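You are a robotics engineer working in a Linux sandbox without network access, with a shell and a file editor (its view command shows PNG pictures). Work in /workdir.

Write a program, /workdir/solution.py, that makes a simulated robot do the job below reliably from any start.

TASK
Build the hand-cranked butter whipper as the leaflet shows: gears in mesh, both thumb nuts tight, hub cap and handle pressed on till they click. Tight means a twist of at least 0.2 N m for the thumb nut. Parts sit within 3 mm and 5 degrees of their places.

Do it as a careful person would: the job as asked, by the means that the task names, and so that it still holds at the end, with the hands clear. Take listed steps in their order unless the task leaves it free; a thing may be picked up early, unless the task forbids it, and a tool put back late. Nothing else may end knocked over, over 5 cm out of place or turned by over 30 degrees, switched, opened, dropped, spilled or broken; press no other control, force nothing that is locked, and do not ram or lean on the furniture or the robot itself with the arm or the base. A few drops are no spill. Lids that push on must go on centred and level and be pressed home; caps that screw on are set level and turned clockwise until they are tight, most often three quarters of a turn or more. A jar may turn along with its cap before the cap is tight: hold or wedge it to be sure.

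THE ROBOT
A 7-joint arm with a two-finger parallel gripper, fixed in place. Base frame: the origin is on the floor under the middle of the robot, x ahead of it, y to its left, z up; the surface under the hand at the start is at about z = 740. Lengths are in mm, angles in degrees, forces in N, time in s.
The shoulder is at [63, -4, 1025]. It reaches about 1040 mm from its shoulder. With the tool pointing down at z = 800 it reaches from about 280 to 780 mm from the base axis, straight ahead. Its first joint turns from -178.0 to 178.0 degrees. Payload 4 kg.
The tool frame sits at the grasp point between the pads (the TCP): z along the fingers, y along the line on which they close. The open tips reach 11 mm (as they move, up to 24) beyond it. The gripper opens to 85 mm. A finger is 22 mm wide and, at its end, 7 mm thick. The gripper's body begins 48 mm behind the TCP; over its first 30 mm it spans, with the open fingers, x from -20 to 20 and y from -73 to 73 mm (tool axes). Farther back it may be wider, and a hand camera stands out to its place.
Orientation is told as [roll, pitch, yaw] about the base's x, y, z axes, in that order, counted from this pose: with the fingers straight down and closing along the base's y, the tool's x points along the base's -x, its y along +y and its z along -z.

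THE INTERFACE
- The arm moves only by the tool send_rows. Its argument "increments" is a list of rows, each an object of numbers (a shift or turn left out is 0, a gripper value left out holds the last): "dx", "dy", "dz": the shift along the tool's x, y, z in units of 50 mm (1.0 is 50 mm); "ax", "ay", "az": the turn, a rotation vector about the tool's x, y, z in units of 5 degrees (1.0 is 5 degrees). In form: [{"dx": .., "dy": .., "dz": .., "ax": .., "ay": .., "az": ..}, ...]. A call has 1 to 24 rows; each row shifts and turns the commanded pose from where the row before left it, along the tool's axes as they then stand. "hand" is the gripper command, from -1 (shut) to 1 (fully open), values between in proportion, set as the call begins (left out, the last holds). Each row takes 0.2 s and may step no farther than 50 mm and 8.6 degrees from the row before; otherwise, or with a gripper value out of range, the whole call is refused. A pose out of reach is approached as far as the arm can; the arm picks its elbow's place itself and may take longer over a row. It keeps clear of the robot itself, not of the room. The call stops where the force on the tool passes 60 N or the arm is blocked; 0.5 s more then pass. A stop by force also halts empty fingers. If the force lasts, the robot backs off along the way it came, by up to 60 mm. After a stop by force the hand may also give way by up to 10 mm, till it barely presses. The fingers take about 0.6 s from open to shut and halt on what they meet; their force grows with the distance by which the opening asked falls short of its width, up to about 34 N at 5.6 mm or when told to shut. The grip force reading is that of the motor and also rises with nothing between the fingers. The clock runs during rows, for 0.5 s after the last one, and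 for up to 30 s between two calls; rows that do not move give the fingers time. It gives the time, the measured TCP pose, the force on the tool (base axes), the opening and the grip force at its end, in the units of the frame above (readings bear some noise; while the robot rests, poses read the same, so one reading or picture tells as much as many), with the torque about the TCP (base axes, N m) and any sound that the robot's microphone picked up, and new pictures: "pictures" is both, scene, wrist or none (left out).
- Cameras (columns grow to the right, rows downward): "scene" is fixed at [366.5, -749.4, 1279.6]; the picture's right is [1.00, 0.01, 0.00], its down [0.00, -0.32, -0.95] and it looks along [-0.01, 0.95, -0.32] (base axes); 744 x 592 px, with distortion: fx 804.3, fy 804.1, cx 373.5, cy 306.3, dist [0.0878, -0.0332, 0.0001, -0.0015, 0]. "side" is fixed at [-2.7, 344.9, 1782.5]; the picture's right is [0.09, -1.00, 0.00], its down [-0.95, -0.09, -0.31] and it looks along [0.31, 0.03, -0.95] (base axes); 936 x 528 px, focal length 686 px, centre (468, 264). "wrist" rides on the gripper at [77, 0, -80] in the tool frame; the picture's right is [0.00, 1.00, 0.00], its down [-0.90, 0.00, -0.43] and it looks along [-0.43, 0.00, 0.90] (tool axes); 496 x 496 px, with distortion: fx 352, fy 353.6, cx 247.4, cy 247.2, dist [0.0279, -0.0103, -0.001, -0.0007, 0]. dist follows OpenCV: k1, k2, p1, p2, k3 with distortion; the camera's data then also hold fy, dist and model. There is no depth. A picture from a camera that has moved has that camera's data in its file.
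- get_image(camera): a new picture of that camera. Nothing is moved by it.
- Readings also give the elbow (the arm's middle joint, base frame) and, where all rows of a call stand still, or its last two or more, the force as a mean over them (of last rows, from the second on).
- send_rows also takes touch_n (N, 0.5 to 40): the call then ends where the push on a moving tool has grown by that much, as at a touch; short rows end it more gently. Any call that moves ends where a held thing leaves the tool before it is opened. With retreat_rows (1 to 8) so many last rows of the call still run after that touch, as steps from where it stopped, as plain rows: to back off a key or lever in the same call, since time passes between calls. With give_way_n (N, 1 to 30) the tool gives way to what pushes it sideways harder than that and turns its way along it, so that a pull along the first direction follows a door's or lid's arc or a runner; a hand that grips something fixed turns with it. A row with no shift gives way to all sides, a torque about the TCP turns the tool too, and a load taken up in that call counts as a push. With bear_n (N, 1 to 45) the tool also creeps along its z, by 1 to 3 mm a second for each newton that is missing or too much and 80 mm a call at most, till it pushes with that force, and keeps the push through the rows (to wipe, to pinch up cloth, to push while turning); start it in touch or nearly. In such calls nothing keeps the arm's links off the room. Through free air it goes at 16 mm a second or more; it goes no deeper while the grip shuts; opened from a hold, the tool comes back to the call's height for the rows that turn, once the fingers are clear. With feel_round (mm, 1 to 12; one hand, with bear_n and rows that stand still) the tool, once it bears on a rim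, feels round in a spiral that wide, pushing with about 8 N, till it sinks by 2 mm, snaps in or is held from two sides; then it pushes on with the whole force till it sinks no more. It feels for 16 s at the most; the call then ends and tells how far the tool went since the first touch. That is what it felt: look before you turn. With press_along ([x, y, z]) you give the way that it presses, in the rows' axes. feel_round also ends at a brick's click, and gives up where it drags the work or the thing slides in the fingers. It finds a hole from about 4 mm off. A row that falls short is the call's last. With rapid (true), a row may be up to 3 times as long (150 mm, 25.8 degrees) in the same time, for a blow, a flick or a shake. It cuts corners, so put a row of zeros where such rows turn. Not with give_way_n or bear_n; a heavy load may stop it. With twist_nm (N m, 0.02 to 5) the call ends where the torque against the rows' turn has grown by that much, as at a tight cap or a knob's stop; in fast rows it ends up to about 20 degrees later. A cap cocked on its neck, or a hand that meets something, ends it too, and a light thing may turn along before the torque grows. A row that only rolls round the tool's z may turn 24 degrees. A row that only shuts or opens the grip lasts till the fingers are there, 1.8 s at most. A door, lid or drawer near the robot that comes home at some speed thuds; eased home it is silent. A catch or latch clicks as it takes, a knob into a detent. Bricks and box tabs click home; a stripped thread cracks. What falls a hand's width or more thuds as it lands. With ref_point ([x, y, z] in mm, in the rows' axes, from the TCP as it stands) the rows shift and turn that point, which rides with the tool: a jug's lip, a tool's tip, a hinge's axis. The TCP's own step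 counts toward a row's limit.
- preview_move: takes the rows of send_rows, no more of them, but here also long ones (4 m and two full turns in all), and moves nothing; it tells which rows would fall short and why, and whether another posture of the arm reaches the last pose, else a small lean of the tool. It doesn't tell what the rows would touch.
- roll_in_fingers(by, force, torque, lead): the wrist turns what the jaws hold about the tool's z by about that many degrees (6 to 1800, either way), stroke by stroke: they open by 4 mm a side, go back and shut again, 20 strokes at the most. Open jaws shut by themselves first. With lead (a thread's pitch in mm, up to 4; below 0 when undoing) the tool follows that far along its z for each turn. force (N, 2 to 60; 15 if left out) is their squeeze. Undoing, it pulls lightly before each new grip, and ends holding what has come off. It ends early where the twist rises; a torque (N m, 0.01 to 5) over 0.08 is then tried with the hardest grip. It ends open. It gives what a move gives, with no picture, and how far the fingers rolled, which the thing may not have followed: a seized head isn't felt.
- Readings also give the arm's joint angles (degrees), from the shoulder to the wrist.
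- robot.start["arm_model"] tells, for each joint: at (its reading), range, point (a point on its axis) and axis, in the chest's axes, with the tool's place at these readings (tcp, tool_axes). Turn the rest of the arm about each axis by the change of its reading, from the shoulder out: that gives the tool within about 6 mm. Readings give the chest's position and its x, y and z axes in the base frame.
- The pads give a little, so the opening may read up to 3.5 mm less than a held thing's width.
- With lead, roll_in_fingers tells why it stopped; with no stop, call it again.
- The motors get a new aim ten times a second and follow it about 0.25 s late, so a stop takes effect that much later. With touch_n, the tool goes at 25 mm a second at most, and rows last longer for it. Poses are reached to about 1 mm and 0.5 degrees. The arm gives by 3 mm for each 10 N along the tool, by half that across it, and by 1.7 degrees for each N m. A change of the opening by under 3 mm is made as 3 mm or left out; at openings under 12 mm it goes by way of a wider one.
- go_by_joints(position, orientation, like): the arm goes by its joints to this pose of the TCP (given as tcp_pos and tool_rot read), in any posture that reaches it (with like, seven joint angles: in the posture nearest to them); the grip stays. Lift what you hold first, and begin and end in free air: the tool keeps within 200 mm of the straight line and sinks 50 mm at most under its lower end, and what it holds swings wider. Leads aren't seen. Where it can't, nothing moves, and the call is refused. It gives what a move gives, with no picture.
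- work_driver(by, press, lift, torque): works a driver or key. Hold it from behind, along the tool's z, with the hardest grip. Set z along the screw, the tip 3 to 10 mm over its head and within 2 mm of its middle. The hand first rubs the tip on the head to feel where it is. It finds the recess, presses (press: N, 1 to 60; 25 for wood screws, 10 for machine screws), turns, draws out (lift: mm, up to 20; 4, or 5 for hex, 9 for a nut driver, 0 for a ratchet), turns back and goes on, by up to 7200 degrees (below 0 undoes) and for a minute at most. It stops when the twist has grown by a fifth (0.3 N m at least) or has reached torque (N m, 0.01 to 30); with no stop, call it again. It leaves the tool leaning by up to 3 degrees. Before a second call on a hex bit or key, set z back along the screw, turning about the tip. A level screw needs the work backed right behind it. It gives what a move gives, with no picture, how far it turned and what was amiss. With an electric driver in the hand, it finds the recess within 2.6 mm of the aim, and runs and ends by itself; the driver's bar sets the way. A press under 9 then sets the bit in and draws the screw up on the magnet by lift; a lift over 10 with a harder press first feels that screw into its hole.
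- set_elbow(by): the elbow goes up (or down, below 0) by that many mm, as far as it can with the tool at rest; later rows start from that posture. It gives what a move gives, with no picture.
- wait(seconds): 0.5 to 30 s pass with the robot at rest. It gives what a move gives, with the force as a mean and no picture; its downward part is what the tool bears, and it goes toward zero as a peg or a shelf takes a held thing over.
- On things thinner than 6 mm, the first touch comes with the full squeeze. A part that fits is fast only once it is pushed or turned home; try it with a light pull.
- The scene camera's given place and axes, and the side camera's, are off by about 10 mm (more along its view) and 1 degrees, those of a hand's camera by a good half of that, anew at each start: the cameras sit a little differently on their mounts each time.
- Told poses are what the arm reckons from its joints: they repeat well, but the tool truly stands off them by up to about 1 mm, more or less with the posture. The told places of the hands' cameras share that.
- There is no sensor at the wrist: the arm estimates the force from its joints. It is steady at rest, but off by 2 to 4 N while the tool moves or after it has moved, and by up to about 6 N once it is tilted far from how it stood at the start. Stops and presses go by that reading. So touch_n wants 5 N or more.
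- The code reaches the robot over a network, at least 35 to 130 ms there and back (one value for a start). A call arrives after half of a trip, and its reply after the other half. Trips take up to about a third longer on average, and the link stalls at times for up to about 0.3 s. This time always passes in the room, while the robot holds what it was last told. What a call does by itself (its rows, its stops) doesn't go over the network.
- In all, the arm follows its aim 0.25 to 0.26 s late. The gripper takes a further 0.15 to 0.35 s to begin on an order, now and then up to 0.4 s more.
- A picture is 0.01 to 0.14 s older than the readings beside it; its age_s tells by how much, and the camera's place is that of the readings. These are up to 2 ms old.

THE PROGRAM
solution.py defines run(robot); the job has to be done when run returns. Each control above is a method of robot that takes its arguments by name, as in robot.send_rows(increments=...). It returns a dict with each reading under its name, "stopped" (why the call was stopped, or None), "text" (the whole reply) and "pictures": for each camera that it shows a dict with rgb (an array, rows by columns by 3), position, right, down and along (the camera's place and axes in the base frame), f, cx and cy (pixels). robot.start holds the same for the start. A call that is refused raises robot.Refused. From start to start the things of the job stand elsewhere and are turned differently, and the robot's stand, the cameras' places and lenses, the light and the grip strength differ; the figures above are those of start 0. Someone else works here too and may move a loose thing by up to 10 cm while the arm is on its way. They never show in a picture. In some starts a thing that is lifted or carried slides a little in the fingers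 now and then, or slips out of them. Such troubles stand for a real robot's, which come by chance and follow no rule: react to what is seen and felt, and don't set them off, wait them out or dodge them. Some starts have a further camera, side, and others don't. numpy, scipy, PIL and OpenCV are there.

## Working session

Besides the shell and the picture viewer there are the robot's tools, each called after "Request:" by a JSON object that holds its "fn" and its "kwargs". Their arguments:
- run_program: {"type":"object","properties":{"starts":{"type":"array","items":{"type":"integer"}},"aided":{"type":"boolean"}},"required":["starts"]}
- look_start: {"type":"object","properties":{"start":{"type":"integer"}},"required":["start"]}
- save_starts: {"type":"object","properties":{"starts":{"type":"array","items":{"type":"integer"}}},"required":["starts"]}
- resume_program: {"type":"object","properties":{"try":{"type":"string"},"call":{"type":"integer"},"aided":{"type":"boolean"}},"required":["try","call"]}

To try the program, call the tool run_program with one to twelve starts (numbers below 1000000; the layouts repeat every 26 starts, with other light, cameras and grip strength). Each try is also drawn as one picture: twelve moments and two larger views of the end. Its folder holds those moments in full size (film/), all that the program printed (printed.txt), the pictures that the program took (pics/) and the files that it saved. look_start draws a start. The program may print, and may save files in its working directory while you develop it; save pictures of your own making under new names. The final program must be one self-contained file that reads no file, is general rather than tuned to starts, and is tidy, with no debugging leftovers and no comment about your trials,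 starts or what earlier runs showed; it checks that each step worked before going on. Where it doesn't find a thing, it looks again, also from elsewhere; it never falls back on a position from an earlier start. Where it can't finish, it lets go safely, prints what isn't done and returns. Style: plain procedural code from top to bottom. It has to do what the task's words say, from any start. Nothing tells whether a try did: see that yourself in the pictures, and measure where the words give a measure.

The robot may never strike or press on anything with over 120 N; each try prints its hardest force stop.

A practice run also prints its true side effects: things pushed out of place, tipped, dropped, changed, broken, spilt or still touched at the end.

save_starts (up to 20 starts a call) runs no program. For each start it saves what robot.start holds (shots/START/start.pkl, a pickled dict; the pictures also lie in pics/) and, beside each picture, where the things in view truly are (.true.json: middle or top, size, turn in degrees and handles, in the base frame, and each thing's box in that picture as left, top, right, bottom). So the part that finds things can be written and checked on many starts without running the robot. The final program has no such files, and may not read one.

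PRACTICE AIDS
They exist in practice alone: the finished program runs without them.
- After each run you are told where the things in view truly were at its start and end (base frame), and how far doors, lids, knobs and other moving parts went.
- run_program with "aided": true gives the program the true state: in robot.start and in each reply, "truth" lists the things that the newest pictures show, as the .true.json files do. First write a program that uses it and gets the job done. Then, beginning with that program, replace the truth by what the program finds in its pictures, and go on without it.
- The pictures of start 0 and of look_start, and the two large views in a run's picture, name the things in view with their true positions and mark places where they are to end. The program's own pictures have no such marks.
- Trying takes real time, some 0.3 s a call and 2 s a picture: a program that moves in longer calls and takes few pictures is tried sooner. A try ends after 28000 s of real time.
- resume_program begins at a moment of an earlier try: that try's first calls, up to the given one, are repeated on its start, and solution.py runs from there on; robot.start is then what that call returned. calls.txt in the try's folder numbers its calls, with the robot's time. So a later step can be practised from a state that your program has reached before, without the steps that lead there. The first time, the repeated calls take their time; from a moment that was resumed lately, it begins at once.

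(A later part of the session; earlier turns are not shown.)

View /workdir/tmp/a.jpg

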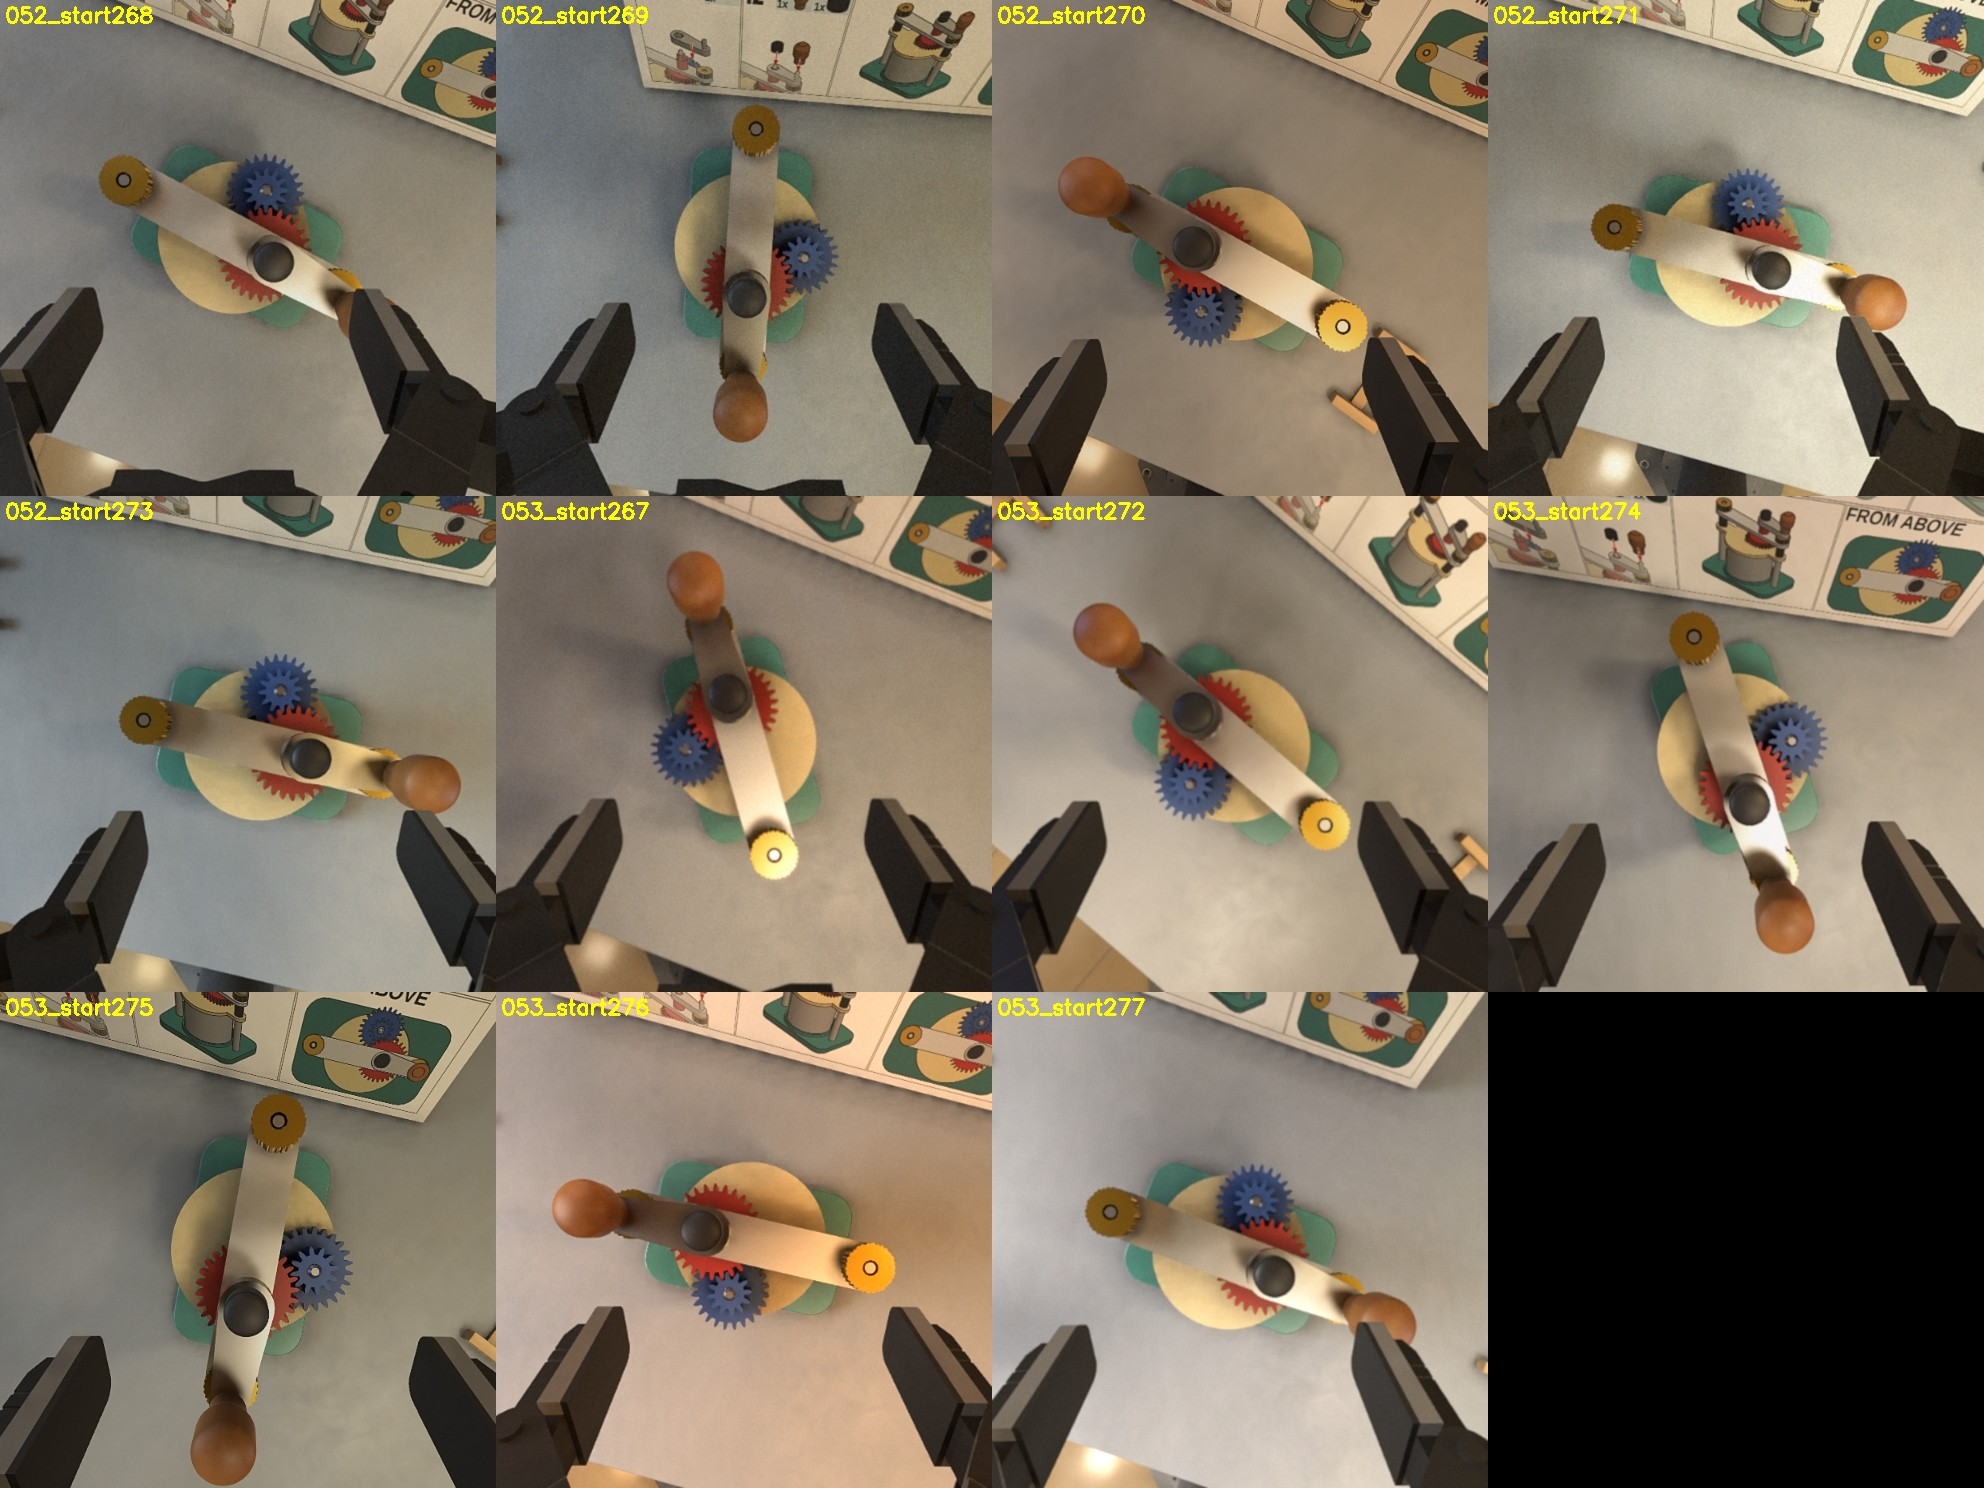

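View /workdir/runs/053_start277/film.png

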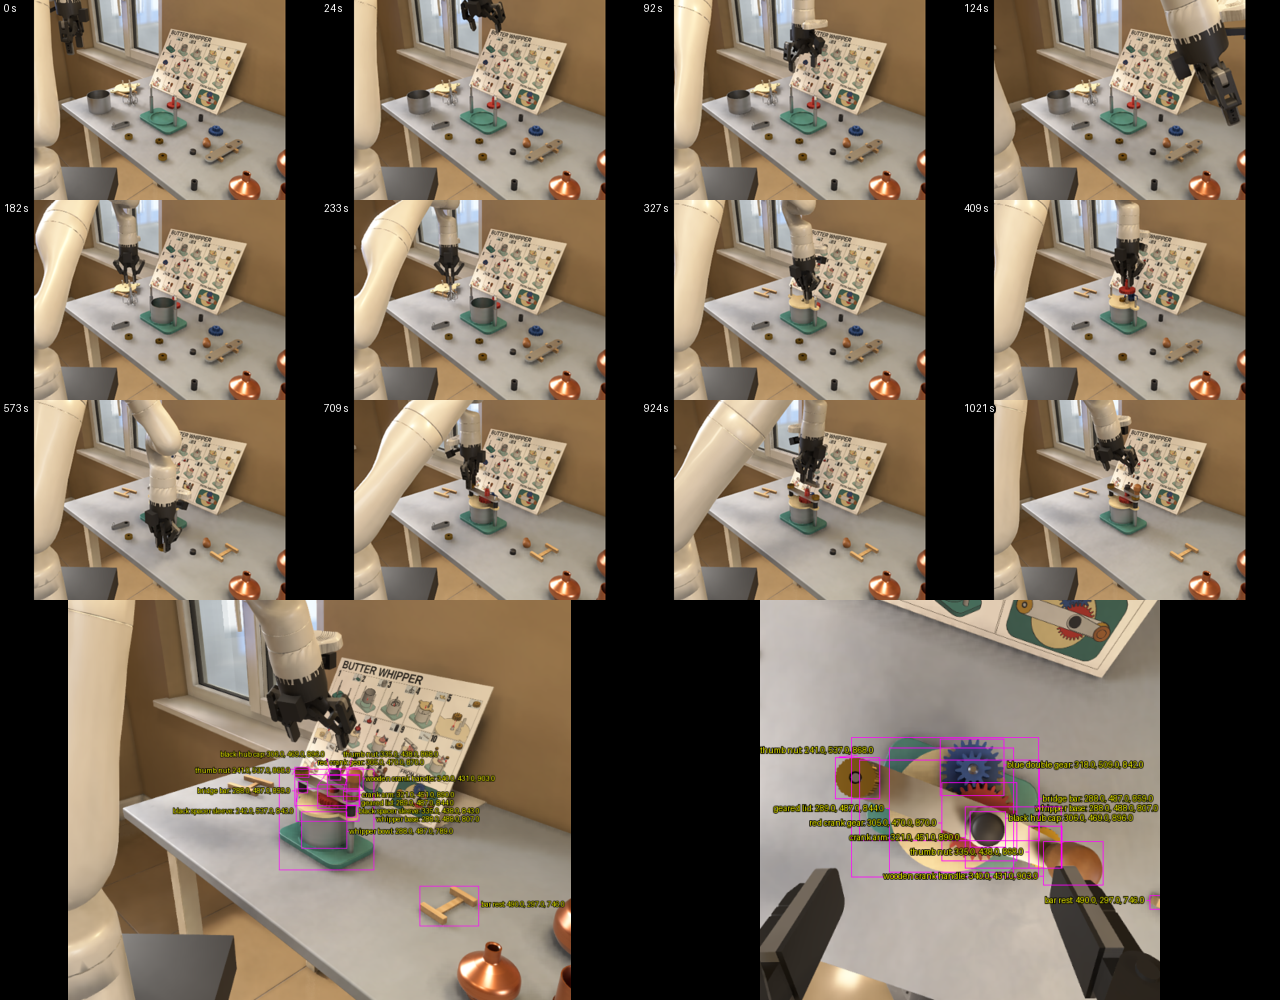

